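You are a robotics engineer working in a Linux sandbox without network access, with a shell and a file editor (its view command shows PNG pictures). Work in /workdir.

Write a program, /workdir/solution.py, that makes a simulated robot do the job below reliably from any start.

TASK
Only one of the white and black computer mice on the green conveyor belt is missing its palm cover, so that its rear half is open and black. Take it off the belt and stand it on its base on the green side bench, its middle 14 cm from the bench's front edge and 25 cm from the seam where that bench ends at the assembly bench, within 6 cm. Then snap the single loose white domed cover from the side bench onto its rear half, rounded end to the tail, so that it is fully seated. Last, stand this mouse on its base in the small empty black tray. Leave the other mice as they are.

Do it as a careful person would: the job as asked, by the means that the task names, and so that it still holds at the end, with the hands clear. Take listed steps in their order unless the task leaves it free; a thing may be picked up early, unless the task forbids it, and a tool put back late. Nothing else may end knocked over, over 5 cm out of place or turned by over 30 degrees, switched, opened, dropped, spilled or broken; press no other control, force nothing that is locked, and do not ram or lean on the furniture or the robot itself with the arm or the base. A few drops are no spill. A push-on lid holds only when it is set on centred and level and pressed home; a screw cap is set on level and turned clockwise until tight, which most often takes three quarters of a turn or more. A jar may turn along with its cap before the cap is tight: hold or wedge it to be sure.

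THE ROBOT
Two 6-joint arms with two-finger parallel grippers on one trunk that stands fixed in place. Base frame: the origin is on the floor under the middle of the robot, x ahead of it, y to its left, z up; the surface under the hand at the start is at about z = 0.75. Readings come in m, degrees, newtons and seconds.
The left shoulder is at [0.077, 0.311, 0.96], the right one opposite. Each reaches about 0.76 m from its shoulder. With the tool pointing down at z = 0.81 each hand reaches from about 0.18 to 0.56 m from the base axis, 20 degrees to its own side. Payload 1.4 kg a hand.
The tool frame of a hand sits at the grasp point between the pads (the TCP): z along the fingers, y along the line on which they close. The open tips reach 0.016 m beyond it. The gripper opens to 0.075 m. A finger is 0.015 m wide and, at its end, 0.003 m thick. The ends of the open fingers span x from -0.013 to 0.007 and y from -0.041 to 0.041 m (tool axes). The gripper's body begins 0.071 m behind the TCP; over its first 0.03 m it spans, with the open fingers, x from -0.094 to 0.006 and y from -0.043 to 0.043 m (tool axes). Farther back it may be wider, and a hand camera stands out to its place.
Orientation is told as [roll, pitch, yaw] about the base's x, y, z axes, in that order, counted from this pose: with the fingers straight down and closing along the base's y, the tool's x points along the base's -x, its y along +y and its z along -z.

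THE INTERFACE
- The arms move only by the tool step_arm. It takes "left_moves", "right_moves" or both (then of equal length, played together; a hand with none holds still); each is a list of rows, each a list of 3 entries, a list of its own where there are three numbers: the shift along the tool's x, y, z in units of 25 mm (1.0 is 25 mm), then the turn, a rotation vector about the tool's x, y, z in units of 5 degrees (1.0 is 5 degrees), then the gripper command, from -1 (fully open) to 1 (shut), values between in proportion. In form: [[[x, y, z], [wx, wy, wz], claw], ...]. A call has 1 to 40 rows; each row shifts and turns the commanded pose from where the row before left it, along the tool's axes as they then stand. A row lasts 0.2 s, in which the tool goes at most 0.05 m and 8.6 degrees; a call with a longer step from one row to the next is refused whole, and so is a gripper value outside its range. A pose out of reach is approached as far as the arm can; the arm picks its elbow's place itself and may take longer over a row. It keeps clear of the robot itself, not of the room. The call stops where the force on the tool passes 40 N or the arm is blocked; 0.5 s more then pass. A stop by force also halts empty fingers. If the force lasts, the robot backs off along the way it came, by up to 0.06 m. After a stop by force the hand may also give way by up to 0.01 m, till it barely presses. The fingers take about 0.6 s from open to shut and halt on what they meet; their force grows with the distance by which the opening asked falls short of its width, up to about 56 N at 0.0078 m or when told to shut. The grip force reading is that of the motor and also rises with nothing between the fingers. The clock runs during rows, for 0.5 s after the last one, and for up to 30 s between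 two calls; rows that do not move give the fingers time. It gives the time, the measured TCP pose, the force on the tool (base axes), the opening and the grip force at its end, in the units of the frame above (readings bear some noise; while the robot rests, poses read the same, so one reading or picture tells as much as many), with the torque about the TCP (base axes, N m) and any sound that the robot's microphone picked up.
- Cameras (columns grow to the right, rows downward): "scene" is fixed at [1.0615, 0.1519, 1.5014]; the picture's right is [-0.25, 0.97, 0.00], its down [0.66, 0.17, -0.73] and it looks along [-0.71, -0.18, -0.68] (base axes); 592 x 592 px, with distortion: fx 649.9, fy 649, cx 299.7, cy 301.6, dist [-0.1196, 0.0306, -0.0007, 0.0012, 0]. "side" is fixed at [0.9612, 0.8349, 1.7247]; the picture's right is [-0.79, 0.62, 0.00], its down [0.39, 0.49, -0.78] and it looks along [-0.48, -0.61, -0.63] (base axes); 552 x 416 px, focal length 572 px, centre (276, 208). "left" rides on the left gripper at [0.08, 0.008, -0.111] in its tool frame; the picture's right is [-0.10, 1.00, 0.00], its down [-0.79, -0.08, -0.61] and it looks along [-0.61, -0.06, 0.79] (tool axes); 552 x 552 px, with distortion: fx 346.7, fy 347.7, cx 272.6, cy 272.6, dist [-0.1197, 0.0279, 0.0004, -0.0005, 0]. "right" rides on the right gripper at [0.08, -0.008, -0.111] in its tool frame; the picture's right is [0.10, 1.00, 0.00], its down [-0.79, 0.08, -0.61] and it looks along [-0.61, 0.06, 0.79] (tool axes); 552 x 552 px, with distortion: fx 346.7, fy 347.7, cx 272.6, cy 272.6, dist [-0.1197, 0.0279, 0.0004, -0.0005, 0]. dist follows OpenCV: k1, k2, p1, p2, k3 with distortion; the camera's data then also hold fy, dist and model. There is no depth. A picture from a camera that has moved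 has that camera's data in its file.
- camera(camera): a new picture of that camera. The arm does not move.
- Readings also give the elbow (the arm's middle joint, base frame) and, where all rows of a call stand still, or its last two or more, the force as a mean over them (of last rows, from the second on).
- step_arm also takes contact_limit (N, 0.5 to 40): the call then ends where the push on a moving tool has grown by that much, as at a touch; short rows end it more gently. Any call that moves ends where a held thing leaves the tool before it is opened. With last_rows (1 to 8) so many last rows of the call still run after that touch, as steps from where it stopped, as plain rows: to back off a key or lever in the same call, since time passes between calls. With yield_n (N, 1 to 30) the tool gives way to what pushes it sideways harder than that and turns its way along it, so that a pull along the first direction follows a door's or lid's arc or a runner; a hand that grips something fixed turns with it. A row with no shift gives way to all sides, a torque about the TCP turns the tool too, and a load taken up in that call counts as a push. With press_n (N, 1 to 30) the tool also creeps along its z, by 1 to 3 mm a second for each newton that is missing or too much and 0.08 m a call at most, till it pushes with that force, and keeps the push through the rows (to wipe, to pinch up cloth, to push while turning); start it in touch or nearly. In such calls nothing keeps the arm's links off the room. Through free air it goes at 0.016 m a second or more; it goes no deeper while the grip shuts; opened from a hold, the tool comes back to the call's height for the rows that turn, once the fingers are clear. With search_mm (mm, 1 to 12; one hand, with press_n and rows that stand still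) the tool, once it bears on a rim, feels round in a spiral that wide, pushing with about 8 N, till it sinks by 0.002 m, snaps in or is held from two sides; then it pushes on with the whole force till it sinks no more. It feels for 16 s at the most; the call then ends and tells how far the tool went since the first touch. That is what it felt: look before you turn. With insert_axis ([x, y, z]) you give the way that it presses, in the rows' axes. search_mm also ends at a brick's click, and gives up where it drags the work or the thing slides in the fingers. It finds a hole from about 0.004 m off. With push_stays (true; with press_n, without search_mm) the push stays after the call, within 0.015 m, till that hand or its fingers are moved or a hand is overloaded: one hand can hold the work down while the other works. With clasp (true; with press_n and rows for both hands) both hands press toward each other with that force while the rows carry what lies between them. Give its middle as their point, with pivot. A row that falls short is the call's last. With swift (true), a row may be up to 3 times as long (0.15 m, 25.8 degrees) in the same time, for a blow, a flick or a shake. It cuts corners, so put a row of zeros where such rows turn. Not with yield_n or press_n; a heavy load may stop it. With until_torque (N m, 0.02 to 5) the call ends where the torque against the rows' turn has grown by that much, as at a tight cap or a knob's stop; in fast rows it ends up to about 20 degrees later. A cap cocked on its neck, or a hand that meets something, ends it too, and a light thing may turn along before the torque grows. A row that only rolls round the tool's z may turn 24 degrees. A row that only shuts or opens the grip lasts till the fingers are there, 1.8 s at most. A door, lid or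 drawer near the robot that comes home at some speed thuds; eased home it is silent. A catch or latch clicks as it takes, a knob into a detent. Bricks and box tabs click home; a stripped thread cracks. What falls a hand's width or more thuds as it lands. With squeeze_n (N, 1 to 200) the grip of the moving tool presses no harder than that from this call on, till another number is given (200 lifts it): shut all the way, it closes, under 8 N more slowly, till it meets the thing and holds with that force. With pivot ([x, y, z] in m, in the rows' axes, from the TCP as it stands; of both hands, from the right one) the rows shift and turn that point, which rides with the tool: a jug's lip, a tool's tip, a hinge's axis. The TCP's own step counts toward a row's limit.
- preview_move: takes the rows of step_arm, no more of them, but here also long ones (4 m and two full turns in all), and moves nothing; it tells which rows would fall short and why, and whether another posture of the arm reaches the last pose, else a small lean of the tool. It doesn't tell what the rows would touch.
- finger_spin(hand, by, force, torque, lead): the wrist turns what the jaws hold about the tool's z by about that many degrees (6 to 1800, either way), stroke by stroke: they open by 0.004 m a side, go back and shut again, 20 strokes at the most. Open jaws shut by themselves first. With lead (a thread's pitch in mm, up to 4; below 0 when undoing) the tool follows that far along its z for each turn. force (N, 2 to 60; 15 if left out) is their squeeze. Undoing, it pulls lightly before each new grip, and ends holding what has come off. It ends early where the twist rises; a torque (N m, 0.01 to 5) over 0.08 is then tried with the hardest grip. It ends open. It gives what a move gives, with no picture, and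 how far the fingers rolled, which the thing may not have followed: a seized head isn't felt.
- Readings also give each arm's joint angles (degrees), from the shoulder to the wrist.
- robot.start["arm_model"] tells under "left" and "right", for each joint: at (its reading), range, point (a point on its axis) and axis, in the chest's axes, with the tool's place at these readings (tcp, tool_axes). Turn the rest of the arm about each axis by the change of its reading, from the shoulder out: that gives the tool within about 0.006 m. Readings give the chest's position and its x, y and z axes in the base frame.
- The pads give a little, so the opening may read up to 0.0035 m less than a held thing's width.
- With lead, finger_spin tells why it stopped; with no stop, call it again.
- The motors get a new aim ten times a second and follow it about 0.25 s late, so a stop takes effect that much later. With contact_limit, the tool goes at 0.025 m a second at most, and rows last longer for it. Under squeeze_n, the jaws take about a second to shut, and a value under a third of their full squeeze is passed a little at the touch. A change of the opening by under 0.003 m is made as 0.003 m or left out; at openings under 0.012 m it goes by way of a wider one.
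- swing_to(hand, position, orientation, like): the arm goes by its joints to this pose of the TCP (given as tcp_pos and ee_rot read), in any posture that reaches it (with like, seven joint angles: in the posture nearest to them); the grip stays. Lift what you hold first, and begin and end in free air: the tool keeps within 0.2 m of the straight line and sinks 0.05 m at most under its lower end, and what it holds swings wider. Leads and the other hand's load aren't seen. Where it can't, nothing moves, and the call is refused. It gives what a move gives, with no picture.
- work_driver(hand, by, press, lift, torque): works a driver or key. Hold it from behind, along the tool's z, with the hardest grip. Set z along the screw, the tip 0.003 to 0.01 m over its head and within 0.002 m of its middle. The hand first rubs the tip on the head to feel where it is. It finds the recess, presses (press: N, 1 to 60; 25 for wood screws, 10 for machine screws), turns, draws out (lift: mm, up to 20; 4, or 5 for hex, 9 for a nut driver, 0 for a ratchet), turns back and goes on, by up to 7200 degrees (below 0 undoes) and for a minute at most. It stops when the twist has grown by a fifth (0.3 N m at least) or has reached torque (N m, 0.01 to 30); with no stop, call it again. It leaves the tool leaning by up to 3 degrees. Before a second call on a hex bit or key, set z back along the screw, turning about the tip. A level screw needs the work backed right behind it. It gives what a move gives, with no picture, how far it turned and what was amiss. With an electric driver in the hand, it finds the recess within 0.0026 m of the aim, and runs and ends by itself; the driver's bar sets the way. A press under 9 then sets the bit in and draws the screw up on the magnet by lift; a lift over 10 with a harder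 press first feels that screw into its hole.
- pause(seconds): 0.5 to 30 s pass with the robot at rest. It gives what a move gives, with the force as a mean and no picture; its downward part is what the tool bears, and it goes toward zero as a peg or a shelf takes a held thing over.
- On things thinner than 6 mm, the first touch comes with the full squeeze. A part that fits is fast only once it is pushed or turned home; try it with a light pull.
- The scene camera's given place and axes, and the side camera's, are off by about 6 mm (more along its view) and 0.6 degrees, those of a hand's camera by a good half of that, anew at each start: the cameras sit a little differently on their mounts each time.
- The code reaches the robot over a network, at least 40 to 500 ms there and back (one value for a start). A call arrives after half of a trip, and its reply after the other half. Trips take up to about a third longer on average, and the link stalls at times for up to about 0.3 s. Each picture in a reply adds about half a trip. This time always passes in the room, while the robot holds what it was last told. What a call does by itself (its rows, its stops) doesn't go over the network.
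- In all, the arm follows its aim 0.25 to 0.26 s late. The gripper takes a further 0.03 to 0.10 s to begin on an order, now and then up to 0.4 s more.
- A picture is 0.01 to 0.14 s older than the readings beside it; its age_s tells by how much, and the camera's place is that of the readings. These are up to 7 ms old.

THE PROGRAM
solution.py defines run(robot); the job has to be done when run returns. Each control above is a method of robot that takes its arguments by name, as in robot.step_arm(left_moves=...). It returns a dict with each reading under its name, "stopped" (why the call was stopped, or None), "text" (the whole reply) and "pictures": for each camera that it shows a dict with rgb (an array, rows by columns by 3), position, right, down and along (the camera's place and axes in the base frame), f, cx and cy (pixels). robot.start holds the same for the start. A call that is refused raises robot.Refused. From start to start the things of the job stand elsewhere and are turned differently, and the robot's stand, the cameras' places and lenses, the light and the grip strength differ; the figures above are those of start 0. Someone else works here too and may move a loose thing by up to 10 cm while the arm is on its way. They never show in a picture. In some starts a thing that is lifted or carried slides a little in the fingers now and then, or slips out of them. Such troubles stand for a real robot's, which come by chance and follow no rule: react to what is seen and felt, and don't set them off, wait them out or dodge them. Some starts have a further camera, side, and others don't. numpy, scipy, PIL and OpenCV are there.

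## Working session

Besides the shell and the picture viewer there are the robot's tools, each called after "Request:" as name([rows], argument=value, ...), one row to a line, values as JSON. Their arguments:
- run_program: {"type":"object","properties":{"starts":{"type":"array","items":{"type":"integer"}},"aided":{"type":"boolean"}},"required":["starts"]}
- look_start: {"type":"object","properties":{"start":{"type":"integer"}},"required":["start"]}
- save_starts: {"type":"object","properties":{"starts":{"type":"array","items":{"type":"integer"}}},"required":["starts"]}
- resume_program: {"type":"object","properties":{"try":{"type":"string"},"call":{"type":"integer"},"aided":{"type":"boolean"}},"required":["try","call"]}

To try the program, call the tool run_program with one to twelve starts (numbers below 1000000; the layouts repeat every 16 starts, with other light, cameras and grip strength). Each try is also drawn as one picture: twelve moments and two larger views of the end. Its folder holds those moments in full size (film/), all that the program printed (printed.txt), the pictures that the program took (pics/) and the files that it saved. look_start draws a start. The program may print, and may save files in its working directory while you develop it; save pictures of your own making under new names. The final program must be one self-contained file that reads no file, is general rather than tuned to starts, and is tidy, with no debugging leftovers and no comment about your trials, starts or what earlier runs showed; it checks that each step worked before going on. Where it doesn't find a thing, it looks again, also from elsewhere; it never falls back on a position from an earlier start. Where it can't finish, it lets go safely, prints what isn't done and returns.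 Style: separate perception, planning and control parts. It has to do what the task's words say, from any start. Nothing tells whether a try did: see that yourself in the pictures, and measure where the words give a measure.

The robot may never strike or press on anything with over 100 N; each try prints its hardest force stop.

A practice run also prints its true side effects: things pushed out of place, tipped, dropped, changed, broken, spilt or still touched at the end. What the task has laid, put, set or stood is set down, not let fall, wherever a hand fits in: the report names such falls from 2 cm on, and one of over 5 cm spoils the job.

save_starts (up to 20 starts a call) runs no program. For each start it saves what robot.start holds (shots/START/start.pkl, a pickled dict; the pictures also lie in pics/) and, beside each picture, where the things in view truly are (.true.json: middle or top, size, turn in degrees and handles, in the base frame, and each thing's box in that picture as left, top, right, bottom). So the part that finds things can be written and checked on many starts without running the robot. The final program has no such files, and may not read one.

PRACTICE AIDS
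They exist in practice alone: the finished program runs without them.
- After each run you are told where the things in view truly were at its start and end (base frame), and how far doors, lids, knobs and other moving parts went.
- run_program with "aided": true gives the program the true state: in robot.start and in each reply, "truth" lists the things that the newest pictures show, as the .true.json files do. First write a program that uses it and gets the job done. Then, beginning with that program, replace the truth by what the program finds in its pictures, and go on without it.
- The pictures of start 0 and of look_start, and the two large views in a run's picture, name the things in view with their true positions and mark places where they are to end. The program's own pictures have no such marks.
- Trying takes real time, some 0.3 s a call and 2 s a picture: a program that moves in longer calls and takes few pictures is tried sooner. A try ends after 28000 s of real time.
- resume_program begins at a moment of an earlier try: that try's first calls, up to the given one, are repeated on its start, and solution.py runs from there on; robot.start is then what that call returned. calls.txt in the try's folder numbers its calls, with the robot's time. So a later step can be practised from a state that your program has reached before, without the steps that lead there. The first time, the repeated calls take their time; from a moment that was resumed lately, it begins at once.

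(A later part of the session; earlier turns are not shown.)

```bash
cd /workdir/dev; cat src/41_plan* src/60_arm*
```

```text
# ======================================================================================
# Planning: where to look from, how to hold a thing, and which way to carry it
# ======================================================================================

HOVER = 50 * MM                                 # from this height the hand goes straight down to a thing
CARRY_HEIGHTS = np.array([22, 36, 44, 50]) * MM
RELAY_COST = 30.0                               # of setting a thing down on the way, to take it anew
THUMB_BUTTONS = [(y, z) for y in range(-26, 5, 3) for z in (19, 23, 27)]


def tool_rotation(heading, tilt):
    """Fingers down, leaning towards the heading; the camera is on the side away from it."""
    return turn("z", heading) @ turn("y", -tilt) @ DOWN


def heading_of(tool):
    return np.degrees(np.arctan2(-tool[0, 1], tool[1, 1]))


def viewpoint(side, mount, place, heading, distance):
    """A tool pose from which the hand's camera sees a place beside the fingers, looking roughly along the heading."""
    options = []
    for by in range(-180, 180, 15):
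        for tilt in (0, 10, 20, 30):
            R = tool_rotation(heading + by, tilt)
            ray = R @ mount[:3, :3] @ unit([0, -0.2, 1])
            T = pose(place - distance * ray - R @ mount[:3, 3], R)
            T[2, 3] = max(T[2, 3], TABLE_HEIGHT + 0.12)
            options.append((abs(by) + 1.5 * tilt + 50 * max(8 - joint_room(side, T), 0), T))
    return min(options, key=lambda option: option[0])[1]


def tips_at(y, z, heading, tilt=0):
    """The tool's pose in the mouse's frame with the fingertips at y and z (mm); heading 90 is towards the tail."""
    return pose((0, y * MM, z * MM), tool_rotation(heading, tilt)) @ pose((0, 0, -16 * MM))


def mouse_grasps(tilts):
    """(cost, tool pose) of the ways to pinch the mouse's flanks without touching its thumb buttons."""
    grasps = []
    for heading in (90, -90):
        for tilt in tilts:
            for places, cost in ((range(20, 37), 0.0), (range(-34, -47, -1), 14.0)):
                for y in places:
                    tool = tips_at(y, 4 + 6 * np.sin(np.radians(tilt)), heading, tilt)
                    finger = apply(tool, np.r_[np.reshape(FINGER_TIP, (-1, 3)), FINGER_ROOT] * MM)[:, 1:] / MM
                    rim = cv2.convexHull(finger.astype(np.float32))
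                    if max(cv2.pointPolygonTest(rim, point, True) for point in THUMB_BUTTONS) < -4:
                        grasps.append((cost + 0.006 * tilt ** 2 + (heading < 0), tool))
                        break
    return grasps


def cover_grasps():
    return [(0.4 * abs(tilt) + 20 * (heading < 0), inv(SEAT) @ tips_at(24, 18, heading, tilt))
            for heading in (90, -90) for tilt in (0, -8, 10, 20, 30)]


def hand_balls():
    """Centres (tool frame) and radii of balls that fill the lower part of the open hand and its camera."""
    edge = [[4, 2, 13, 4], [-3, 2, 13, 4], [3, 3, 0, 4], [-14, 2, 0, 4], [3, 4, -12, 5], [-25, 2, -12, 5],
            [0, 8, -30, 8], [-40, 4, -30, 8], [0, 18, -60, 12], [-75, 12, -68, 14], [-88, -37, -76, 12]]
    one = np.array(edge, float) + [0, 37.5, 0, 0]
    balls = np.r_[one, one * [1, -1, 1, 1], [[80, 0, -111, 26]]] * MM
    return balls[:, :3], balls[:, 3]


GRASPS = {"open mouse": mouse_grasps((0, 8, 16, 24, 28, 32, 36, 40, 44, 47)),
          "mouse": mouse_grasps((0, 8, 16, 24, 30)),
          "cover": cover_grasps()}
HAND_POINTS, HAND_RADII = hand_balls()


def clearance(points, radii, obstacles):
    """The least distance between each set of balls and the obstacles."""
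    least = np.ones(points.shape[:-2])
    for thing in obstacles:
        half_x, half_y, corner, wall, ridge = (np.array(entry) * MM for entry in BLOCKS[thing.kind])
        local = apply(inv(level(thing.T)), points)
        d = abs(local[..., :2]) - [half_x - corner, half_y - corner]
        beside = np.linalg.norm(np.maximum(d, 0), axis=-1) + np.minimum(d.max(-1), 0) - corner
        beside, above = np.maximum(beside, -beside - wall), local[..., 2] - np.interp(local[..., 1], *ridge)
        distance = np.where((beside > 0) & (above > 0), np.hypot(beside, above), np.maximum(beside, above))
        least = np.minimum(least, (distance - radii).min(-1))
    return least


def footprint(kind):
    half_x, half_y, corner = BLOCKS[kind][:3]
    flanks = [[x, y, 0] for x in (-half_x, half_x) for y in np.linspace(corner - half_y, half_y - corner, 5)]
    return np.r_[rounded_rectangle(half_x, half_y, corner, 0), flanks] * MM


def hold_costs(side, kind, frame, poses, obstacles):
    """For each pose of a thing in a frame and each grasp, what it costs to take it or set it down there.

    The frame is one that the arm has seen, with the arm's own errors in it. That decides what is in reach,
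    while the room around the hand is that of the level table. What can't be done costs infinitely much.
    """
    costs, grasps = map(np.array, zip(*GRASPS[kind]))
    tools = np.asarray(poses)[:, None] @ grasps
    room = np.minimum(joint_room(side, frame @ tools), joint_room(side, pose(HOVER * UP) @ frame @ tools) + 5)
    free = clearance(placed(level(frame) @ tools, HAND_POINTS), HAND_RADII, obstacles) / MM
    total = costs / 2 + 0.03 * np.maximum(25 - room, 0) ** 2 + 0.4 * np.maximum(15 - free, 0)
    return np.where((room > 3) & (free > 0), total, np.inf)


def link_costs(kind, starts, ends, obstacles):
    """The least cost of taking a thing from each start to each end, with either arm; both are (frame, poses)."""
    return np.min([(hold_costs(side, kind, *starts, obstacles)[:, None] + hold_costs(side, kind, *ends, obstacles)).min(2)
                   for side in SIDES], 0)


def free_spots(kind, bench, obstacles):
    """Poses, in the side bench's frame, at which a thing can be set down on it."""
    spots = np.array([flat_pose(x, y, 0, yaw) for x in (0.10, 0.14, 0.18) for y in np.arange(0.06, 0.31, 0.04)
                      for yaw in range(0, 360, 15)])
    return spots[clearance(placed(bench @ spots, footprint(kind)), 0, obstacles) > 0.03]


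def carried_over(start, end, height):
    """The pose of a thing that rested at the start, turned like the end and held over it at a height (z)."""
    return pose((*end[:2, 3], height), turn("z", yaw_of(end) - yaw_of(start)) @ start[:3, :3])


def carry_height(side, thing, end, grasp, obstacles):
    """The lowest height over the table at which the straight way to the end is free and within reach, or None."""
    points = np.r_[HAND_POINTS, apply(inv(grasp), footprint(thing.kind))]
    radii = np.r_[HAND_RADII, np.zeros(len(points) - len(HAND_RADII))]

    def way(start, height):
        A, B = (carried_over(start, place, TABLE_HEIGHT + height) @ grasp for place in (start, end))
        return np.array(straight_path(side, A, B, np.linspace(0, 1, 30)))

    for height in CARRY_HEIGHTS:
        if joint_room(side, way(thing.T, height)).min() < 0:
            return None
        free = clearance(placed(way(level(thing.T), height), points), radii, obstacles)
        if free.min() > min(13 * MM, free[0] - MM) or (height == CARRY_HEIGHTS[-1] and free.min() > 0):
            return height
    return None


class Carry:
    """One way of moving a thing: arm, tool pose on the thing, where to, how high, and whether that is a relay."""

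    def __init__(self, side, grasp, end, height, relay):
        self.side, self.grasp, self.end, self.height, self.relay = side, grasp, end, height, relay


def plan_carry(thing, base, ends, end_costs, bench, obstacles, sides=SIDES):
    """The best next carry that takes a thing to one of the ends, which are given in the frame of the base,
    or to a spot from which it can get there; None if there is none."""
    spots = free_spots(thing.kind, bench, obstacles)
    onward = (link_costs(thing.kind, (bench, spots), (base, ends), obstacles) + end_costs).min(1)
    targets, costs = np.r_[base @ ends, bench @ spots], np.r_[end_costs, RELAY_COST + onward]
    costs += 0.02 * abs(wrap(np.array([yaw_of(T) for T in targets]) - yaw_of(thing.T)))
    options = []
    for side in sides:
        setting = np.concatenate([hold_costs(side, thing.kind, *where, obstacles) for where in ((base, ends), (bench, spots))])
        total = hold_costs(side, thing.kind, thing.T, [np.eye(4)], obstacles) + setting + costs[:, None]
        options += [(total[i, k], side, i, k) for i, k in np.argwhere(np.isfinite(total))]
    best_cost, best = np.inf, None
    for cost, side, i, k in sorted(options)[:300]:
        if cost >= best_cost:
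            break
        grasp = GRASPS[thing.kind][k][1]
        height = carry_height(side, thing, targets[i], grasp, obstacles)
        if height is not None and cost + 0.15 * (height - CARRY_HEIGHTS[0]) / MM < best_cost:
            best_cost = cost + 0.15 * (height - CARRY_HEIGHTS[0]) / MM
            best = Carry(side, grasp, targets[i], height, i >= len(ends))
    return best


def best_end(side, tool, held, ends, costs):
    """Of the ends for a thing that the tool holds at the pose `held`, the index of the best in reach, or None."""
    tools = ends @ inv(held)
    room = np.minimum(joint_room(side, tools), joint_room(side, pose(CARRY_HEIGHTS[1] * UP) @ tools))
    turns = abs(joints_for(side, tools) - joints_for(side, tool))[:, [0, 5]].sum(1)
    total = np.where(room > 1, costs + 0.03 * np.maximum(20 - room, 0) ** 2 + 0.1 * turns, np.inf)
    return int(total.argmin()) if np.isfinite(total.min()) else None


def hand_for_seat(mouse, preferred):
    """The arm and the grasp with which to reach a cover that lies on the mouse, or None."""
    costs = {side: hold_costs(side, "cover", mouse, [SEAT], [])[0] + 10 * (side != preferred) for side in SIDES}
    side = min(SIDES, key=lambda side: costs[side].min())
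    return (side, GRASPS["cover"][costs[side].argmin()][1]) if np.isfinite(costs[side].min()) else None


def tray_ends():
    """The mouse's possible poses in the tray's frame, and their costs."""
    turns = np.arange(-45, 46, 7.5)
    ends = [flat_pose(0, 0, TRAY_FLOOR, yaw + half) for half in (0, 180) for yaw in turns]
    return np.array(ends), np.tile(0.002 * turns ** 2, 2)


def bench_ends(goal, cover, tray):
    """The mouse's possible poses in the goal's frame; their costs tell how hard the later steps are from there."""
    ends = np.array([flat_pose(0, 0, 0, yaw) for yaw in np.arange(0, 360, 7.5)])
    seating = np.min([hold_costs(side, "cover", goal, ends @ SEAT, []).min(1) for side in SIDES], 0)
    covering = np.minimum(link_costs("cover", (cover, [np.eye(4)]), (goal, ends @ SEAT), [])[0], RELAY_COST + seating)
    in_tray, tray_costs = tray_ends()
    traying = np.minimum((link_costs("mouse", (goal, ends), (tray, in_tray), []) + tray_costs).min(1), RELAY_COST)
    return ends, 2 * covering + 0.5 * traying


# ======================================================================================
# Control: one arm with its gripper and camera
# ======================================================================================

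JOINT_FRICTION = np.array([0.16, 0.68, 0.3, 0.17, 0.3, 0.24])    # how far each joint trails its aim, in degrees
JOINT_STIFFNESS = np.array([1.4, 1.4, 1.4, 0.7, 0.17, 0.17])     # N m for each degree
FULL_GAP = 0.075
FREE_HEIGHT = TABLE_HEIGHT + 0.085                               # an empty hand passes over the loose things here
PARKED = {"left": pose((0.28, 0.48, 0.95), tool_rotation(20, 0)),
          "right": pose((0.28, -0.46, 0.95), tool_rotation(-20, 0))}


class Trouble(Exception):
    """A step did not work."""


class Arm:
    """Poses are in the base frame as this arm reports it; its camera measures things in that same frame."""

    def __init__(self, robot, side):
        self.robot, self.side = robot, side
        self.claw, self.heard_snap = -1.0, False
        self.sag = self.empty_sag = np.zeros(6)     # what the joints' aims need on top of the angles wanted
        self.load = self.held = None                # the thing in the fingers, and its pose in the tool frame
        self.way_back = None                        # the tool's pose after it had lifted the load, and by how much
        self.read(robot.start)
        self.aim = self.T
        self.given_mount = inv(self.T) @ View(robot.start["pictures"][side]).T
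        self.mount, self.mount_fits = self.given_mount, []

    def read(self, reply):
        self.T = pose(reply[self.side + "_tcp_pos"], turn("xyz", reply[self.side + "_ee_rot"]) @ DOWN)
        self.gap = reply[self.side + "_finger_gap"]
        self.upward_force = reply[self.side + "_wrist_force"][2]
        self.heard_snap |= "snap" in reply["text"]

    def send(self, aims, **options):
        """Plays a list of commanded poses; tells whether it got to their end or near it."""
        for first in range(0, len(aims), 40):
            rows, last = [], self.aim
            for aim in aims[first:first + 40]:
                step, last = inv(last) @ aim, aim
                rows.append([(step[:3, 3] / 0.025).tolist(), (rotvec(step) / 5).tolist(), self.claw])
            try:
                reply = self.robot.step_arm(**{self.side + "_moves": rows}, **options)
            except self.robot.Refused as refusal:
                raise Trouble("a move was refused (%s)" % refusal)
            self.read(reply)
            if reply["stopped"] or "out of reach" in reply["text"]:
                self.aim = self.T
                return not reply["stopped"] and gap_between(self.T, aims[-1])[0] < 0.015
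            self.aim = last
        return True

    def aims_for(self, target, speed):
        """Commanded poses that take the tool straight to the target, each joint led by its friction."""
        distance, angle = gap_between(self.T, target)
        sweep = abs(joints_for(self.side, target) - joints_for(self.side, self.T))
        count = int(np.ceil(max(distance / (0.2 * speed), max(angle, sweep[0] + sweep[5]) / 5.0))) + 1
        steps = np.minimum(1.0, np.minimum(np.arange(count) + 1, np.arange(count, 0, -1)) / 2)
        q, lead, aims = joints_for(self.side, self.T), np.zeros(6), []
        for T in straight_path(self.side, self.T, target, np.cumsum(steps) / steps.sum()):
            before, q = q, np.clip(joints_for(self.side, T), JOINT_LOW, JOINT_HIGH)
            lead = np.clip(lead + (q - before) / 0.08, -1, 1)
            aims.append(tool_at(self.side, q + self.sag + lead * JOINT_FRICTION))
        return aims + aims[-1:], lead

    def move(self, target, speed=0.12, within=4 * MM):
        """Goes to a pose through free air, or as near as the joints allow, and corrects until it is there."""
        q = np.clip(joints_for(self.side, target), JOINT_LOW, JOINT_HIGH)
        target = tool_at(self.side, q)
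        for _ in range(5):
            aims, lead = self.aims_for(target, speed)
            if not self.send(aims):
                raise Trouble("the %s arm was stopped" % self.side)
            self.sag = self.sag + 0.3 * np.clip((q - joints_for(self.side, self.T)) * abs(lead), -0.8, 0.8)
            distance, angle = gap_between(self.T, target)
            if distance < within and angle < 0.4 + 300 * within:
                return

    def rise(self, height):
        if self.T[2, 3] < height - 0.01:
            self.move(shifted(self.T, (height - self.T[2, 3]) * UP), 0.08, 0.01)

    def travel(self, target):
        """Takes the empty hand to a pose, over the things on the table."""
        if np.linalg.norm(target[:2, 3] - self.T[:2, 3]) > 0.02 or gap_between(self.T, target)[1] > 12:
            self.rise(FREE_HEIGHT)
            self.move(shifted(target, max(FREE_HEIGHT - target[2, 3], 0) * UP), 0.18, 0.012)
        self.move(target, 0.1, 0.006)

    def park(self):
        if gap_between(self.T, PARKED[self.side])[0] > 0.03:
            self.rise(FREE_HEIGHT + 0.05)
            self.move(PARKED[self.side], 0.2, 0.02)

    def lower(self, expected):
        """Goes down in small steps until the tool no longer follows, which it should do after the expected way."""
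        start, lags, forces, depth = self.T, [], [], 0.0
        while depth < expected + 0.035:
            near = depth > expected - 0.016
            depth += (2 if near else 4) * MM
            aims, _ = self.aims_for(shifted(start, -depth * UP), 0.02)
            if not self.send(aims[-2:]):
                raise Trouble("the %s arm was stopped" % self.side)
            lags.append(depth - (start[2, 3] - self.T[2, 3]))
            forces.append(self.upward_force)
            held_back = lags[-1] - min(lags[-6:])
            pushed_back = len(forces) > 2 and forces[-1] > np.median(forces[:-1]) + 3 and held_back > 1.2 * MM
            if held_back > 7 * MM or (near and (held_back > 4 * MM or pushed_back)):
                return
        raise Trouble("the %s hand found nothing to set its load on" % self.side)

    def push(self, tool, point, force):
        """Lets a point (tool frame) bear with a force vector on what it meets when the tool is at this pose."""
        q = joints_for(self.side, tool)
        lever = [(apply(tool_at(self.side, q + 0.01 * e), point) - apply(tool, point)) / np.radians(0.01) for e in np.eye(6)]
        aim = tool_at(self.side, q + self.sag + np.array(lever) @ force / JOINT_STIFFNESS)
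        self.send(straight_path(self.side, self.aim, aim, [*np.arange(1, 9) / 8, 1, 1]))

    def ease_off(self, by):
        """Takes a push back, and lifts the tool a little."""
        self.send(straight_path(self.side, self.aim, shifted(self.T, by * UP), np.arange(1, 9) / 8))

    def holds(self):
        return self.gap > 0.045

    def shut(self, squeeze):
        self.claw, self.empty_sag = 1.0, self.sag
        self.send([self.aim] * 6, squeeze_n=squeeze)

    def open(self):
        self.send([self.T])
        self.claw, self.sag, self.load = -1.0, self.empty_sag, None
        self.send([self.aim] * 6)

    def look(self):
        """A picture of the hand's camera, with the hand itself masked."""
        view = View(self.robot.camera(camera=self.side)["pictures"][self.side])
        tool = view.T @ inv(self.given_mount)
        if self.claw < 0 and len(self.mount_fits) < 5:
            self.calibrate(view)
        view.T = tool @ self.mount
        tips, roots = fingers(np.reshape(FINGER_TIP, (-1, 3)), self.gap), fingers(FINGER_ROOT, self.gap)
        for body in [np.r_[tip, root[:3]] for tip, root in zip(tips, roots)] + list(roots) + [np.array(PALM)]:
            view.silhouette(apply(inv(self.mount), body * MM), 3, view.hidden)
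        return view

    def look_at(self, place, heading, distance=0.27):
        """A picture of the table around a pose, from a distance."""
        self.travel(viewpoint(self.side, self.mount, level(place)[:3, 3], heading, distance))
        return self.look()

    def calibrate(self, view):
        """Finds how the camera really sits from the open fingertips in its picture."""
        shape = {str(k): Part(tip, "dark", open_end=-1) for k, tip in enumerate(fingers(FINGER_TIP, self.gap))}
        guess = inv(self.given_mount)
        fit = fit_shape(view, shape, guess, (0.3, 0.3, 0.3, 4, 4, 4), (16, 12, 9, 6, 4, 3, 2, 2), 2.0)
        if fit.good(0.75):
            self.mount_fits.append(np.r_[rotvec(inv(guess) @ fit.T), (inv(guess) @ fit.T)[:3, 3] / MM])
            self.mount = inv(guess @ nudge(np.median(self.mount_fits, 0)))
```

```bash
cd /workdir/dev; cat src/10_geom* src/20_shapes* src/30_view*
```

```text
from contextlib import suppress

import cv2
import numpy as np
from scipy import fft
from scipy.interpolate import PchipInterpolator
from scipy.spatial import ConvexHull
from scipy.spatial.transform import Rotation

MM = 0.001
UP = np.array([0.0, 0.0, 1.0])
TABLE_HEIGHT = 0.75


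# ======================================================================================
# Geometry: poses are 4 x 4 matrices, lengths are metres, angles are degrees
# ======================================================================================

def pose(position=(0, 0, 0), rotation=None):
    T = np.eye(4)
    T[:3, 3] = position
    if rotation is not None:
        T[:3, :3] = rotation
    return T


def turn(axes, angles):
    return Rotation.from_euler(axes, angles, degrees=True).as_matrix()


def rotvec(R):
    return Rotation.from_matrix(R[:3, :3]).as_rotvec(degrees=True)


def from_rotvec(v):
    return Rotation.from_rotvec(v, degrees=True).as_matrix()


def inv(T):
    return pose(-T[:3, :3].T @ T[:3, 3], T[:3, :3].T)


def apply(T, points):
    return np.asarray(points) @ T[:3, :3].T + T[:3, 3]


def placed(poses, points):
    """The points, as carried along by each of a stack of poses."""
    return points @ np.swapaxes(poses[..., :3, :3], -1, -2) + poses[..., None, :3, 3]


def shifted(T, by):
    return pose(T[:3, 3] + by, T[:3, :3])


def unit(v):
    v = np.asarray(v, float)
    return v / np.maximum(np.linalg.norm(v, axis=-1, keepdims=True), 1e-12)


def wrap(angle):
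    return (angle + 180.0) % 360.0 - 180.0


def yaw_of(T):
    return np.degrees(np.arctan2(T[1, 0], T[0, 0]))


def lean_of(T):
    return np.degrees(np.arccos(np.clip(T[2, 2], -1, 1)))


def flat_pose(x, y, z, yaw):
    return pose((x, y, z), turn("z", yaw))


def level(T):
    """The pose of a thing that stands on the table at the place and with the turn of T."""
    return flat_pose(T[0, 3], T[1, 3], TABLE_HEIGHT, yaw_of(T))


def gap_between(A, B):
    """Distance and angle between two poses."""
    return np.linalg.norm(A[:3, 3] - B[:3, 3]), np.linalg.norm(rotvec(inv(A) @ B))


# ======================================================================================
# Shapes: each thing is a few convex parts. Tables are in millimetres. A thing's frame
# lies on the ground under its middle, with z up and y towards the mouse's tail.
# ======================================================================================

class Part:
    """A convex body.

    colour: the picture channel in which it stands out, or None if it only hides other parts;
    tone: how it looks from afar; behind: the parts that can hide its outline;
    open_end: the slice of its points that is a cut, not a face; rimmed: that cut is a visible edge.
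    """

    def __init__(self, points, colour=None, tone=None, behind=(), open_end=None, rimmed=False):
        grid = np.asarray(points, float) * MM
        self.points = grid.reshape(-1, 3)
        self.coarse = self.points[::5] if len(self.points) > 200 else self.points
        self.colour, self.tone, self.behind = colour, tone, behind
        self.faces = ConvexHull(self.coarse).equations if tone else None
        self.open = np.zeros(len(self.points), bool)
        self.ring = self.inner = None
        if open_end is not None:
            index = np.arange(len(self.points)).reshape(grid.shape[:2])
            self.open[index[open_end]] = True
            if rimmed:
                self.ring, self.inner = index[open_end], index[1 if open_end == 0 else -2]

    def hides(self, points, eye):
        """Which points this body hides from the eye."""
        depth = points @ self.faces[:, :3].T + self.faces[:, 3]
        slope = (eye - points) @ self.faces[:, :3].T
        crossing = -depth / np.where(slope == 0, 1e-12, slope)
        return np.where(slope < 0, crossing, 0.02).max(1) < np.where(slope > 0, crossing, 1).min(1)


def loft(sections, rings=24, around=33):
    """A dome through sections of: y, half width, lower edge, top, squareness."""
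    table = np.array(sections, float)
    k = np.arange(len(table))
    y, w, low, top, n = PchipInterpolator(k, table)(np.linspace(0, k[-1], rings)).T[:, :, None]
    angle = np.linspace(0, np.pi, around)
    c, s = np.cos(angle), np.sin(angle)
    r = (abs(c) ** n + abs(s) ** n) ** (-1 / n)
    return np.stack([w * r * c, y + 0 * c, low + (top - low) * r * s], -1)


def mirrored(points):
    points = np.array(points, float)
    return np.stack([points, points * [-1, 1, 1]], 1)


def rounded_rectangle(half_x, half_y, radius, z):
    angle = np.radians(np.arange(0, 91, 30))
    corner = np.c_[half_x - radius + radius * np.cos(angle), half_y - radius + radius * np.sin(angle), z + 0 * angle]
    return np.concatenate([corner * [sx, sy, 1] for sx in (1, -1) for sy in (1, -1)])


MOUSE_FRONT = {
    "base": Part(mirrored([
        [12.1, -61.3, 13.6], [20.1, -59.8, 13.6], [26.4, -54.6, 12.4], [30.6, -30.0, 15.4], [32.6, -10.2, 16.0],
        [32.6, 21.8, 14.2], [32.2, 34.2, 11.7], [28.0, 46.2, 10.5], [20.9, 55.2, 9.3], [13.2, 60.9, 8.6],
        [5.0, 63.5, 8.2], [14.0, -60.7, 0.1], [19.4, -58.2, 0.8], [25.5, -52.5, 1.4], [27.5, -37.1, 1.7],
        [30.3, 11.2, 2.0], [32.6, 20.5, 4.0], [32.0, 32.9, 2.9], [26.9, 44.5, 2.6], [20.5, 54.3, 2.3],
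        [12.2, 61.3, 1.9], [3.5, 64.5, 2.0]]), "dark", "dark", ("shell", "strip", "arch", "hump", "cover")),
    "shell": Part(loft([
        [-62.2, 10.6, 18.1, 19.1, 2.3], [-58.7, 20.5, 15.5, 20.2, 3.2], [-56.2, 23.5, 15.6, 21.2, 3.6],
        [-50.3, 28.2, 17.3, 23.1, 3.2], [-24.5, 30.7, 22.4, 31.0, 3.0], [4.0, 31.0, 25.8, 37.4, 3.4]]),
        "white", "white", ("strip", "wheel"), -1, True),
    "slot": Part(mirrored([[4.6, -52.5, 22.2], [4.9, -42.0, 24.8]]), "slot", None, ("wheel",), -1),
    "speed": Part(mirrored([[0.6, -18.3, 33.3], [4.2, -14.3, 34.0], [4.1, -1.9, 36.9], [0.6, 1.3, 37.9]]),
                  "yellow", None, ("wheel",)),
    "strip": Part([[28, -56, 16], [26.4, -50, 22], [31, -47, 13], [32.5, -45, 21.5], [33.4, -19, 18.6],
                   [30, -33.5, 26], [33.5, 3.6, 22], [31, 4, 28]]),
    "wheel": Part(mirrored([[3, -46.5, 25], [3, -41.6, 31.7], [3, -34.7, 34.3], [3, -28.6, 33.4], [3, -24.6, 30.5]])),
    "arch": Part(loft([[4.2, 32.3, 16.2, 38.3, 3.2], [11.3, 32.3, 16.5, 38.4, 3.0]], 2, 21), "dark", "dark",
                 ("base", "shell", "strip", "wheel", "hump", "cover")),
}
HUMP = Part(mirrored([[24, 14, 16], [12, 13, 33], [12, 30, 30], [12, 44, 23], [22, 40, 13], [13, 50, 12], [9, 55, 15]]),
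            None, "dark")
DOME = loft([[15.0, 32.8, 15.6, 39.9, 2.5], [21.9, 32.6, 14.6, 39.8, 2.5], [32.5, 32.2, 13.1, 38.2, 2.6],
             [47.0, 27.5, 11.3, 31.9, 2.6], [56.7, 19.6, 9.8, 24.3, 2.5], [61.5, 12.6, 9.0, 18.2, 2.7],
             [64.0, 5.3, 8.6, 13.2, 2.6]])
SEAT = pose(np.array([0, 38.0, 12.3]) * MM, turn("x", -8.4))    # the seated cover in the mouse's frame

OPEN_MOUSE = dict(MOUSE_FRONT, hump=HUMP)
WHOLE_MOUSE = dict(MOUSE_FRONT, cover=Part(DOME, "white", "white", ("shell", "arch"), 0, True))
COVER = {"cover": Part(apply(inv(SEAT), DOME * MM) / MM, "white", "white", (), 0, True)}
TRAY = {"tray": Part(np.r_[rounded_rectangle(69, 78.8, 7.5, 17), rounded_rectangle(64.7, 74.7, 4, 0)], "dark", "plain")}
TRAY_FLOOR = 4 * MM

SHAPES = {"open mouse": OPEN_MOUSE, "mouse": WHOLE_MOUSE, "cover": COVER, "tray": TRAY}
LOOKALIKE = {"open mouse": WHOLE_MOUSE, "mouse": OPEN_MOUSE}
# The room that a thing takes: half width, half length, corner radius, wall thickness, and its height along y
MOUSE_BLOCK = (33, 63, 24, 99, ((-63, -30, 0, 40, 63), (25, 36, 40, 40, 30)))
BLOCKS = {"open mouse": MOUSE_BLOCK, "mouse": MOUSE_BLOCK,
          "cover": (33, 26, 12, 99, ((0,), (31,))), "tray": (70, 80, 7, 7, ((0,), (20,)))}

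FINGER_TIP = [[[6, 0, 16], [6, 2.7, 16], [-4.8, 0, 16], [-4.8, 2.7, 16]],
              [[6.4, 0, -12], [6.4, 7.4, -12], [-28, 0, -12], [-28, 3, -12]]]
FINGER_ROOT = [[6.5, 0, -20], [6.5, 11, -20], [-35, 0, -20], [7, 0, -68], [7, 30, -68], [7, 21, -42],
               [-80, 0, -68], [-80, 20, -68]]
PALM = [[x, y, z] for x in (-94, 7) for y in (-60, 60) for z in (-66, -80)]


class Thing:
    """A loose thing of some kind, and its pose T as last seen."""

    def __init__(self, kind, T=None):
        self.kind, self.T = kind, T


def fingers(points, gap):
    """Both fingers' points in the tool frame (mm) at this opening."""
    one = np.array(points, float) + [0, gap / MM / 2, 0]
    return one, one * [1, -1, 1]


# ======================================================================================
# Perception: pictures, and the fit of a shape's edges to them
# ======================================================================================

BLOOM = {"white": 0.34, "yellow": 0.43, "dark": 0.14, "slot": -0.19}     # pixels by which a part looks too large


class View:
    """One picture with its lens; `T` is the camera's pose as reported."""

    def __init__(self, picture):
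        self.rgb = np.asarray(picture["rgb"], np.float32)
        axes = np.array([picture["right"], picture["down"], picture["along"]], float).T
        self.T = pose(picture["position"], Rotation.from_matrix(axes).as_matrix())
        self.focal = np.array([picture["f"], picture.get("fy") or picture["f"]], float)
        self.centre = np.array([picture["cx"], picture["cy"]], float)
        dist = picture.get("dist")
        self.dist = np.zeros(5) if dist is None else np.array(dist, float)
        self.size = np.array(self.rgb.shape[1::-1])
        self.hidden = np.zeros(self.rgb.shape[:2], np.uint8)
        r, g, b = cv2.split(cv2.GaussianBlur(self.rgb, (0, 0), 0.6))
        self.channels = {
            "white": np.minimum(r, b),
            "yellow": np.minimum(r, g) - b,
            "dark": -20 * np.sqrt(np.maximum(g - 0.8 * r, 0) + 4),
            "slot": -np.minimum(r, b),
        }

    def pixels(self, Q):
        """Pixels of points given in the camera's frame."""
        n = Q[..., :2] / np.maximum(Q[..., 2:], 0.01)
        x, y = n[..., 0], n[..., 1]
        r2 = np.minimum(x * x + y * y, 2.0)
        k1, k2, p1, p2, k3 = self.dist
        s = 1 + r2 * (k1 + r2 * (k2 + r2 * k3))
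        d = np.stack([x * s + 2 * p1 * x * y + p2 * (r2 + 2 * x * x),
                      y * s + p1 * (r2 + 2 * y * y) + 2 * p2 * x * y], -1)
        return d * self.focal + self.centre

    def rays(self, uv):
        """Directions, in the camera's frame, of the given pixels."""
        K = np.array([[self.focal[0], 0, self.centre[0]], [0, self.focal[1], self.centre[1]], [0, 0, 1]])
        n = cv2.undistortPoints(np.asarray(uv, float).reshape(-1, 1, 2), K, self.dist)[:, 0]
        return np.c_[n, np.ones(len(n))]

    def shows(self, uv, hidden=None):
        """Which pixels lie in the picture and are not hidden."""
        hidden = self.hidden if hidden is None else hidden
        ij = np.clip(np.round(uv), 0, self.size - 1).astype(int)
        return ((uv > 2) & (uv < self.size - 3)).all(-1) & (hidden[ij[..., 1], ij[..., 0]] == 0)

    def silhouette(self, Q, margin, mask=None):
        """Mask of the convex body with the points Q (camera's frame), grown by a margin in pixels."""
        mask = np.zeros_like(self.hidden) if mask is None else mask
        hull = cv2.convexHull(np.round(np.clip(self.pixels(Q), -3000, 3000)).astype(np.int32))
        cv2.fillConvexPoly(mask, hull, 1)
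        if margin:
            cv2.polylines(mask, [hull], True, 1, 2 * int(margin))
        return mask


def sample(image, uv):
    uv = np.asarray(uv, np.float32)
    return cv2.remap(image, uv[..., 0], uv[..., 1], cv2.INTER_LINEAR, borderMode=cv2.BORDER_REPLICATE)


def outline(view, part, T, spacing):
    """Points on a part's visible edges, each as two indices and a blend, with outward normals."""
    Q = apply(T, part.points)
    uv = view.pixels(Q)
    a = cv2.convexHull(uv.astype(np.float32), returnPoints=False)[:, 0]
    b = np.roll(a, -1)
    normal = unit((uv[b] - uv[a]) @ [[0, -1], [1, 0]])
    normal *= np.sign(np.sum(normal * (uv[a] - uv.mean(0)), 1))[:, None]
    keep = ~(part.open[a] & part.open[b])
    a, b, normal = a[keep], b[keep], normal[keep]
    if part.ring is not None:
        i, j, inner = part.ring[:-1], part.ring[1:], part.inner[:-1]
        surface = unit(np.cross(Q[j] - Q[i], Q[inner] - Q[i]))
        surface *= np.sign(np.sum(surface * (Q[i] - Q.mean(0)), 1))[:, None]
        facing = np.sum(surface * unit(Q[i]), 1) < -0.12
        across = unit((uv[j] - uv[i]) @ [[0, -1], [1, 0]])
        across *= np.sign(np.sum(across * (uv[i] - uv[inner]), 1))[:, None]
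        a, b, normal = np.r_[a, i[facing]], np.r_[b, j[facing]], np.r_[normal, across[facing]]
    length = np.minimum(np.linalg.norm(uv[b] - uv[a], axis=1), 600)
    ends = np.cumsum(length)
    along = np.arange(spacing / 2, ends[-1] if len(ends) else 0, spacing)
    k = np.searchsorted(ends, along)
    return a[k], b[k], 1 - (ends[k] - along) / length[k], normal[k]


def find_edges(view, shape, T, reach, spacing=3.0):
    """Searches the picture across each edge of a shape whose pose in the camera's frame is T.

    Returns one record for each part: where its edge points are, and where they were found.
    The reach counts in grains: a grain is a pixel, or half a millimetre where that is more.
    """
    steps = np.arange(-reach - 1.5, reach + 1.51, 0.5)
    records = []
    for name, part in shape.items():
        if part.colour is None:
            continue
        a, b, t, normal = outline(view, part, T, spacing)
        points = part.points[a] + t[:, None] * (part.points[b] - part.points[a])
        uv = view.pixels(apply(T, points))
        hidden = view.hidden.copy()
        for other in part.behind:
            if other in shape:
                view.silhouette(apply(T, shape[other].points), 2, hidden)
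        keep = view.shows(uv, hidden)
        for other in ("shell", "arch", "hump", "cover"):
            if other in shape and other != name and not (other == "shell" and name in ("slot", "speed")):
                keep &= ~shape[other].hides(points, inv(T)[:3, 3])
        if not keep.any():
            continue
        a, b, t, normal, points, uv = (v[keep] for v in (a, b, t, normal, points, uv))
        grain = np.clip(0.5 * MM * view.focal[0] / apply(T, points)[:, 2], 1, 3)
        across = normal * grain[:, None]
        line = uv[:, None] + steps[None, :, None] * across[:, None]
        side = normal[:, None, ::-1] * [1.0, -1.0]
        profile = sum(sample(view.channels[part.colour], line + s * side) for s in (-1, 0, 1)) / 3
        fall = profile[:, :-4] - profile[:, 4:]
        offsets = steps[2:-2]
        peak = (fall[:, 1:-1] >= fall[:, :-2]) & (fall[:, 1:-1] > fall[:, 2:])
        merit = np.sqrt(np.maximum(fall[:, 1:-1], 0)) * peak * np.exp(-0.5 * (offsets[1:-1] / reach) ** 2)
        k = merit.argmax(1) + 1
        rows = np.arange(len(k))
        before, top, after = fall[rows, k - 1], fall[rows, k], fall[rows, k + 1]
        offset = offsets[k] + 0.25 * (before - after) / np.minimum(before - 2 * top + after, -1e-6)
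        strength = np.clip((top - 6) / 24, 0, 1) * (merit.max(1) > 0)
        offset = np.where(strength > 0, offset, 0)
        records.append(dict(name=name, a=a, b=b, t=t, points=points, normal=normal / grain[:, None],
                            found=uv + offset[:, None] * across - BLOOM[part.colour] * normal, strength=strength))
    return records
```

```bash
cd /workdir/dev; cat src/31_fit* src/32_locate* src/33_bench* src/40_kin*; sed -n 80,200p tail.py
```

```text
class Fit:
    """A thing's pose T in the camera's frame, and how well the picture bears it out."""

    def __init__(self, T, support, count):
        self.T, self.support, self.count = T, support, count

    def good(self, support=0.7):
        return self.count >= 25 and self.support >= support


def nudge(d):
    return pose(d[3:] * MM, from_rotvec(d[:3]))


def fit_shape(view, shape, T0, doubt, reaches=(9, 7, 5, 4, 3, 2, 2), spacing=3.0):
    """Moves a shape from T0 until its edges lie on the picture's.

    doubt: how far T0 may be off, about (degrees) and along (mm) the thing's axes.
    """
    d, prior = np.zeros(6), 1 / np.array(doubt, float) ** 2
    miss = strength = np.zeros(0)
    for reach in reaches:
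        records = find_edges(view, shape, T0 @ nudge(d), reach, spacing)
        if not records:
            return Fit(T0, 0.0, 0)
        points, normal, found, strength = (np.concatenate([r[key] for r in records])
                                           for key in ("points", "normal", "found", "strength"))

        def misses(step):
            return np.sum((view.pixels(apply(T0 @ nudge(step), points)) - found) * normal, 1)

        miss = misses(d)
        J = np.stack([(misses(d + 0.01 * e) - miss) / 0.01 for e in np.eye(6)], 1)
        for width in (reach / 2, reach / 3, reach / 4):
            w = strength / (1 + (miss / max(width, 0.5)) ** 2)
            step = -np.linalg.solve(J.T @ (J * w[:, None]) + np.diag(prior), J.T @ (w * miss) + prior * d)
            d, miss = d + step, miss + J @ step
    return Fit(T0 @ nudge(d), float(np.mean((strength > 0.1) & (abs(miss) < 1.0))), len(miss))


# ======================================================================================
# Perception: searching a picture for a thing that rests on the table
# ======================================================================================

def ramp(value, low, high):
    return np.clip((value - low) / (high - low), 0, 1)


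def greenness(r, g):
    return ramp((g - r) / (g + r + 15), 0.08, 0.19)


TONES = {"white": 0, "dark": 1, "green": 2, "plain": 3}


def tone_map(view, scale):
    """How far each pixel of the shrunk picture is of each tone; 0.4 where it is hidden."""
    size = tuple(np.round(view.size * scale).astype(int))
    r, g, b = cv2.split(cv2.GaussianBlur(view.rgb, (0, 0), 0.8))
    green = greenness(r, g)
    bright = ramp(r, 85, 135)
    tones = np.dstack([(1 - green) * bright, (1 - green) * (1 - bright), green, 1 - green])
    tones[view.hidden > 0] = 0.4
    return cv2.resize(tones, size, interpolation=cv2.INTER_AREA)


def scale_for(view, distance):
    """How much to shrink the picture, so that a pixel covers 2.6 mm at this distance."""
    return min(1.0, distance / view.focal[0] / (2.6 * MM))


def regions_of(view, shape, T, scale):
    """The (tone, mask) regions that a shape at T and the green around it fill, and the pixel of their corner."""
    parts = [(name, apply(T, p.coarse), p.tone) for name, p in shape.items() if p.tone]
    parts.sort(key=lambda part: (part[0] != "base", -np.linalg.norm(part[1].mean(0))))
    hulls = [(view.pixels(Q) + 0.5) * scale - 0.5 for _, Q, _ in parts]
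    every = np.concatenate(hulls)
    corner = np.floor(every.min(0)).astype(int) - 5
    width, height = np.ceil(every.max(0)).astype(int) + 6 - corner
    if max(width, height) > 250:
        return [], corner
    label = np.zeros((height, width), np.uint8)
    for k, hull in enumerate(hulls):
        cv2.fillConvexPoly(label, cv2.convexHull(np.round((hull - corner) * 8).astype(np.int32)), k + 1, 8, 3)
    regions = [("green", (cv2.dilate(label, np.ones((7, 7))) > 0) & (label == 0)),
               ("dark", np.isin(label, [k + 1 for k, part in enumerate(parts) if part[2] == "dark"]))]
    regions += [(part[2], label == k + 1) for k, part in enumerate(parts) if part[2] != "dark"]
    return [(TONES[tone], mask) for tone, mask in regions if mask.any()], corner


def resemblance(view, shape, T):
    """From 0 to 1, how well the tones in sight match a shape whose pose in the camera's frame is T."""
    scale = scale_for(view, np.linalg.norm(T[:3, 3]))
    tones = tone_map(view, scale)
    regions, corner = regions_of(view, shape, T, scale)
    scores = []
    for tone, mask in regions:
        uv = np.argwhere(mask)[:, ::-1] + corner
        uv = uv[view.shows((uv + 0.5) / scale - 0.5)]
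        if len(uv) > 5:
            scores.append(tones[uv[:, 1], uv[:, 0], tone].mean())
    return float(np.mean(scores)) if len(scores) > 1 else 0.0


def correlate(window, regions):
    """The mean match of the regions at each shift within a window of the tone map."""
    weights = np.zeros((*regions[0][1].shape, len(TONES)), np.float32)
    for tone, mask in regions:
        weights[mask, tone] = 1 / (mask.sum() * len(regions))
    used = sorted({tone for tone, _ in regions})
    size = [fft.next_fast_len(n, True) for n in window.shape[:2]]
    spectrum = fft.rfft2(window[..., used], size, (0, 1)) * fft.rfft2(weights[..., used], size, (0, 1)).conj()
    rows, columns, _ = np.subtract(window.shape, weights.shape) + 1
    return fft.irfft2(spectrum.sum(2), size)[:rows, :columns]


def search(view, shape, guess, radius, yaws):
    """Rough poses, on the plane of the guess and within a radius of it, that resemble the shape; best first."""
    to_camera = inv(view.T) @ guess
    camera = inv(to_camera)
    distance = np.linalg.norm(camera[:3, 3])
    scale, pad = scale_for(view, distance), 260
    tones = cv2.copyMakeBorder(tone_map(view, scale), pad, pad, pad, pad, cv2.BORDER_CONSTANT, value=(0.4,) * 4)
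    needed = TONES["white" if any(p.tone == "white" for p in shape.values()) else "plain"]
    cell = float(np.clip(0.15 * distance, 0.05, 0.12))
    steps = cell * np.arange(-np.round(radius / cell), np.round(radius / cell) + 1)
    hits = []
    for spot in ((x, y, 0) for x in steps for y in steps if np.hypot(x, y) < radius + cell):
        Q = apply(to_camera, spot)
        uv = view.pixels(Q)
        if Q[2] < 0.06 or (uv < -20).any() or (uv > view.size + 20).any():
            continue
        per_metre = view.focal[0] * scale / Q[2]
        slide, near = min(int(0.7 * cell * per_metre) + 1, 60), min(int((0.7 * cell + 0.04) * per_metre), 200)
        u, v = np.round(uv * scale).astype(int) + pad
        if (tones[v - near:v + near, u - near:u + near, needed] > 0.6).sum() < 15:
            continue
        for yaw in yaws:
            regions, corner = regions_of(view, shape, to_camera @ flat_pose(*spot, yaw), scale)
            if not regions:
                continue
            (u, v), (rows, columns) = corner + pad - slide, np.add(regions[0][1].shape, 2 * slide)
            window = tones[max(v, 0):v + rows, max(u, 0):u + columns]
            if window.shape[:2] != (rows, columns):
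                continue
            _, score, _, at = cv2.minMaxLoc(correlate(window, regions))
            ray = camera[:3, :3] @ view.rays(uv + (np.array(at) - slide) / scale)[0]
            if score > 0.52 and ray[2] < -0.05:
                place = camera[:3, 3] - ray * camera[2, 3] / ray[2]
                if np.linalg.norm(place) < radius:
                    hits.append((score, guess @ flat_pose(*place, yaw)))
    best = []
    for _, T in sorted(hits, key=lambda hit: -hit[0]):
        if all(np.linalg.norm(T[:3, 3] - other[:3, 3]) > 0.035 for other in best):
            best.append(T)
    return best


def find_all(view, kind, guess, radius, spread=180):
    """The poses (base frame) of the things of a kind within a radius and a turn of the guess; clearest first.

    In a wide search a mouse must clearly be of this kind; at its known place it must not clearly be of the other.
    """
    shape, to_camera = SHAPES[kind], inv(view.T)
    spread = min(spread, 90) if kind == "tray" else spread
    far = view.T[2, 3] > TABLE_HEIGHT + 0.55
    settings = ((0.2, 0.2, 15, 10, 10, 1.2), (5, 4, 3, 2, 2), 1.5) if far else ((4, 4, 8, 10, 10, 8),)
    support, margin = (0.75, 0.06) if radius > 0.05 else (0.62, -0.06)
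    found = []
    for T in search(view, shape, guess, radius, np.arange(-spread, spread + 1, 15))[:8]:
        fit = fit_shape(view, shape, to_camera @ T, *settings)
        own = resemblance(view, shape, fit.T) if fit.good(support) else 0.0
        if own > 0.7 and (kind not in LOOKALIKE or resemblance(view, LOOKALIKE[kind], fit.T) < own - margin):
            found.append((own + fit.support, view.T @ fit.T))
    best = []
    for _, T in sorted(found, key=lambda entry: -entry[0]):
        if all(gap_between(T, other)[0] > 0.04 for other in best):
            best.append(T)
    return best


def track(view, kind, guess, held=False):
    """The pose (base frame) of a thing that is within some millimetres of the guess, or None.

    A held thing is taken to lie in the fingers as before, unless the picture clearly says otherwise.
    """
    shape, T = SHAPES[kind], inv(view.T) @ guess
    near = fit_shape(view, shape, T, (2, 2, 3, 4, 4, 4), (6, 4, 3, 2, 2))
    wide = fit_shape(view, shape, T, (3, 3, 6, 8, 8, 8), (20, 15, 11, 8, 6, 4, 3, 2, 2))
    fit = wide if wide.support > near.support + 0.03 else near
    if held:
        still = fit_shape(view, shape, T, (0.15, 0.15, 0.5, 0.2, 0.2, 0.2), (3, 2, 2))
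        if still.good(max(0.35, fit.support - 0.15)):
            return view.T @ still.T
    return view.T @ fit.T if fit.good(0.55) else None


def mask_out(view, kind, T):
    """Marks what a thing at T (base frame) covers in the picture as hidden."""
    for part in SHAPES[kind].values():
        view.silhouette(apply(inv(view.T) @ T, part.points), 3, view.hidden)


# ======================================================================================
# Perception: the side bench's front edge and its seam
# ======================================================================================

def plan_view(view, frame, xs, ys):
    """Brightness and greenness of the table on a grid in a frame that lies on it, and where that is in sight."""
    Q = apply(inv(view.T) @ frame, np.stack(np.broadcast_arrays(xs[:, None], ys[None, :], 0.0), -1))
    uv = view.pixels(Q)
    r, g, b = cv2.split(sample(view.rgb, uv))
    return g, greenness(r, g), view.shows(uv) & (Q[..., 2] > 0.05)


def find_front_edge(view):
    """A frame on the edge where the green top begins, x pointing across the bench; None if it is not in sight."""
    xs, ys = np.arange(0.05, 0.45, 2 * MM), np.arange(-0.35, 0.35, 5 * MM)
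    best = (0.2 / (5 * MM), None)
    for yaw in np.arange(-15, 15.1, 0.5):
        frame = flat_pose(0, 0, TABLE_HEIGHT, yaw)
        _, green, seen = plan_view(view, frame, xs, ys)
        rise = ((green[6:] - green[:-6]) * (seen[6:] & seen[:-6])).sum(1)
        rise = np.convolve(rise, [0.2] * 5, "same")
        if rise.max() > best[0]:
            best = (rise.max(), frame @ pose((xs[3 + rise.argmax()], 0, 0)))
    return best[1]


def find_seam(view, edge):
    """A point of the thin dark line that crosses the green top from its front edge, or None."""
    xs, ys = np.arange(-0.11, 0.11, 2 * MM), np.arange(-0.4, 0.2, 0.5 * MM)
    lines = []
    for yaw in np.arange(-7, 7.1, 0.35):
        frame = edge @ flat_pose(0.14, 0, 0, yaw)
        bright, green, seen = plan_view(view, frame, xs, ys)
        bright = np.log(cv2.blur(bright, (3, 5)) + 5)
        plain = cv2.erode((seen & (cv2.blur(green, (11, 3)) > 0.6)).astype(np.uint8), np.ones((1, 25)))[:, 8:-8]
        dip = np.minimum(bright[:, :-16], bright[:, 16:]) - bright[:, 8:-8]
        depth = (np.clip(dip, -0.1, 0.1) * plain).sum(0) / np.maximum(plain.sum(0), 0.6 * len(xs))
        lines += [(depth[k], apply(frame, (0, ys[8 + k], 0))) for k in np.argsort(depth)[-30:]]
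    depth, point = max(lines, key=lambda line: line[0])
    rival = max([d for d, p in lines if np.linalg.norm(p - point) > 0.02], default=0.0)
    return point if depth > max(0.03, 3 * rival) else None


def find_bench(views):
    """The side bench's frame: at the corner of its front edge and its seam, x across it and y along it; or None."""
    edges = [edge for edge in map(find_front_edge, views) if edge is not None]
    if not edges:
        return None
    edge = flat_pose(*np.median([e[:3, 3] for e in edges], 0), np.median([yaw_of(e) for e in edges]))
    seams = [apply(inv(edge), point)[1] for point in (find_seam(view, edge) for view in views) if point is not None]
    return edge @ pose((0, np.median(seams), 0)) if seams else None


# ======================================================================================
# Planning: the arms' kinematics. Joints: swing, shoulder, elbow, wrist pitch, roll, spin
# ======================================================================================

SIDES = ("left", "right")
ARM_FOOT = {"left": np.array([0.06, 0.3]), "right": np.array([0.06, -0.3])}
SHOULDER_OUT, SHOULDER_HEIGHT = 0.02, 0.96
UPPER_ARM, FOREARM, WRIST_LINK = 0.264, 0.2522, 0.074
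ELBOW_STRAIGHT, LONGEST_STRETCH = 13.76, 0.5149
WRIST_TO_TCP = np.array([0.044, 0.0, 0.1663])
DOWN = np.diag([-1.0, 1.0, -1.0])
JOINT_LOW = np.array([-140, -88, 22, -88, -88, -118])
JOINT_HIGH = np.array([140, 118, 160, 88, 88, 118])
STAND_FRONT, STAND_TOP = 0.155, 0.824       # the robot keeps its hands out of this block
HAND_CORNERS = np.array([[0, 45, 12, 15], [0, -45, 12, 15], [0, 58, -40, 17], [0, -58, -40, 17],
                         [-75, 50, -68, 19], [-75, -50, -68, 19], [80, 0, -111, 34]]) * MM     # centre and radius


def joints_for(side, T):
    """The joint angles for a tool pose or a stack of them; out of reach, those of the stretched arm."""
    wrist = T[..., :3, 3] - T[..., :3, :3] @ WRIST_TO_TCP
    dx, dy = wrist[..., 0] - ARM_FOOT[side][0], wrist[..., 1] - ARM_FOOT[side][1]
    swing = np.arctan2(dy, dx)
    c, s, R = np.cos(swing)[..., None], np.sin(swing)[..., None], T[..., :3, :3] @ DOWN
    ahead, across = c * R[..., 0, :] + s * R[..., 1, :], c * R[..., 1, :] - s * R[..., 0, :]
    pitch = np.arctan2(ahead[..., 2], R[..., 2, 2])
    roll, spin = -np.arcsin(np.clip(across[..., 2], -1, 1)), np.arctan2(across[..., 0], across[..., 1])
    out = np.hypot(dx, dy) + WRIST_LINK * np.sin(pitch) - SHOULDER_OUT
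    up = wrist[..., 2] + WRIST_LINK * np.cos(pitch) - SHOULDER_HEIGHT
    bend = np.arccos(np.clip((out ** 2 + up ** 2 - UPPER_ARM ** 2 - FOREARM ** 2) / (2 * UPPER_ARM * FOREARM), -1, 1))
    upper = np.arctan2(out, up) - np.arctan2(FOREARM * np.sin(bend), UPPER_ARM + FOREARM * np.cos(bend))
    elbow = bend + np.radians(ELBOW_STRAIGHT)
    return np.degrees(np.stack([swing, upper, elbow, pitch + np.pi - upper - elbow, roll, spin], -1))


def tool_at(side, q):
    swing, upper, elbow, flex, roll, spin = q
    pitch = upper + elbow + flex - 180
    angles = np.radians([upper, upper + elbow - ELBOW_STRAIGHT, pitch])
    links = np.array([UPPER_ARM, FOREARM, -WRIST_LINK])
    wrist = turn("z", swing) @ [SHOULDER_OUT + links @ np.sin(angles), 0, SHOULDER_HEIGHT + links @ np.cos(angles)]
    R = turn("z", swing) @ turn("YXZ", [pitch, roll, spin]) @ DOWN
    return pose(wrist + [*ARM_FOOT[side], 0] + R @ WRIST_TO_TCP, R)


def joint_room(side, T):
    """What is left at a pose to the nearest limit, below 0 beyond it: degrees of a joint, or millimetres
    of the arm's stretch or of the hand's way to the robot's stand."""
    q = joints_for(side, T)
    stretch = (UPPER_ARM + FOREARM) * np.cos(np.radians(q[..., 2] - ELBOW_STRAIGHT) / 2)
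    corners = placed(T, HAND_CORNERS[:, :3])
    off_stand = np.maximum(corners[..., 0] - STAND_FRONT, corners[..., 2] - STAND_TOP) - HAND_CORNERS[:, 3]
    return np.min([np.minimum(q - JOINT_LOW, JOINT_HIGH - q).min(-1),
                   (LONGEST_STRETCH - stretch) / MM, off_stand.min(-1) / MM], 0)


def straight_path(side, A, B, shares):
    """Poses from A to B on a straight line, turning about the vertical the way that the wrist allows."""
    x, y, z, w = Rotation.from_matrix(B[:3, :3] @ A[:3, :3].T).as_quat()
    change = joints_for(side, B) - joints_for(side, A)
    by_joints = change[0] + change[5]
    twist = by_joints + wrap(2 * np.degrees(np.arctan2(z, w)) - by_joints)
    rest = rotvec(A[:3, :3].T @ turn("z", -twist) @ B[:3, :3])
    return [pose(A[:3, 3] + s * (B[:3, 3] - A[:3, 3]), turn("z", s * twist) @ A[:3, :3] @ from_rotvec(s * rest))
            for s in shares]
    try: _lower(self, expected)
    finally: print('lowered', SPY.n, 'expected %.0f went %.0f' % (expected / MM, (z - self.T[2, 3]) / MM), 'F', [e['reply'][self.side + '_wrist_force'][2] for e in LOG if e['kind'] == 'call' and e['n'] > n][-5:])
Arm.lower = lower
_run = run
def run(robot):
    global SPY
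    import contextlib
    SPY = Spy(robot)
    with open('out.txt', 'w', buffering=1) as f, contextlib.redirect_stdout(f):
        try: _run(SPY)
        except Exception: traceback.print_exc(file=f)
        print('end', SPY.n, 't=%d' % SPY.t)
    pickle.dump(LOG, open('log.pkl', 'wb'))
    print(''.join(l for l in open('out.txt') if l.startswith(('Looking', 'Done', 'Not done', 'Traceback', 'end')))[:400])
```

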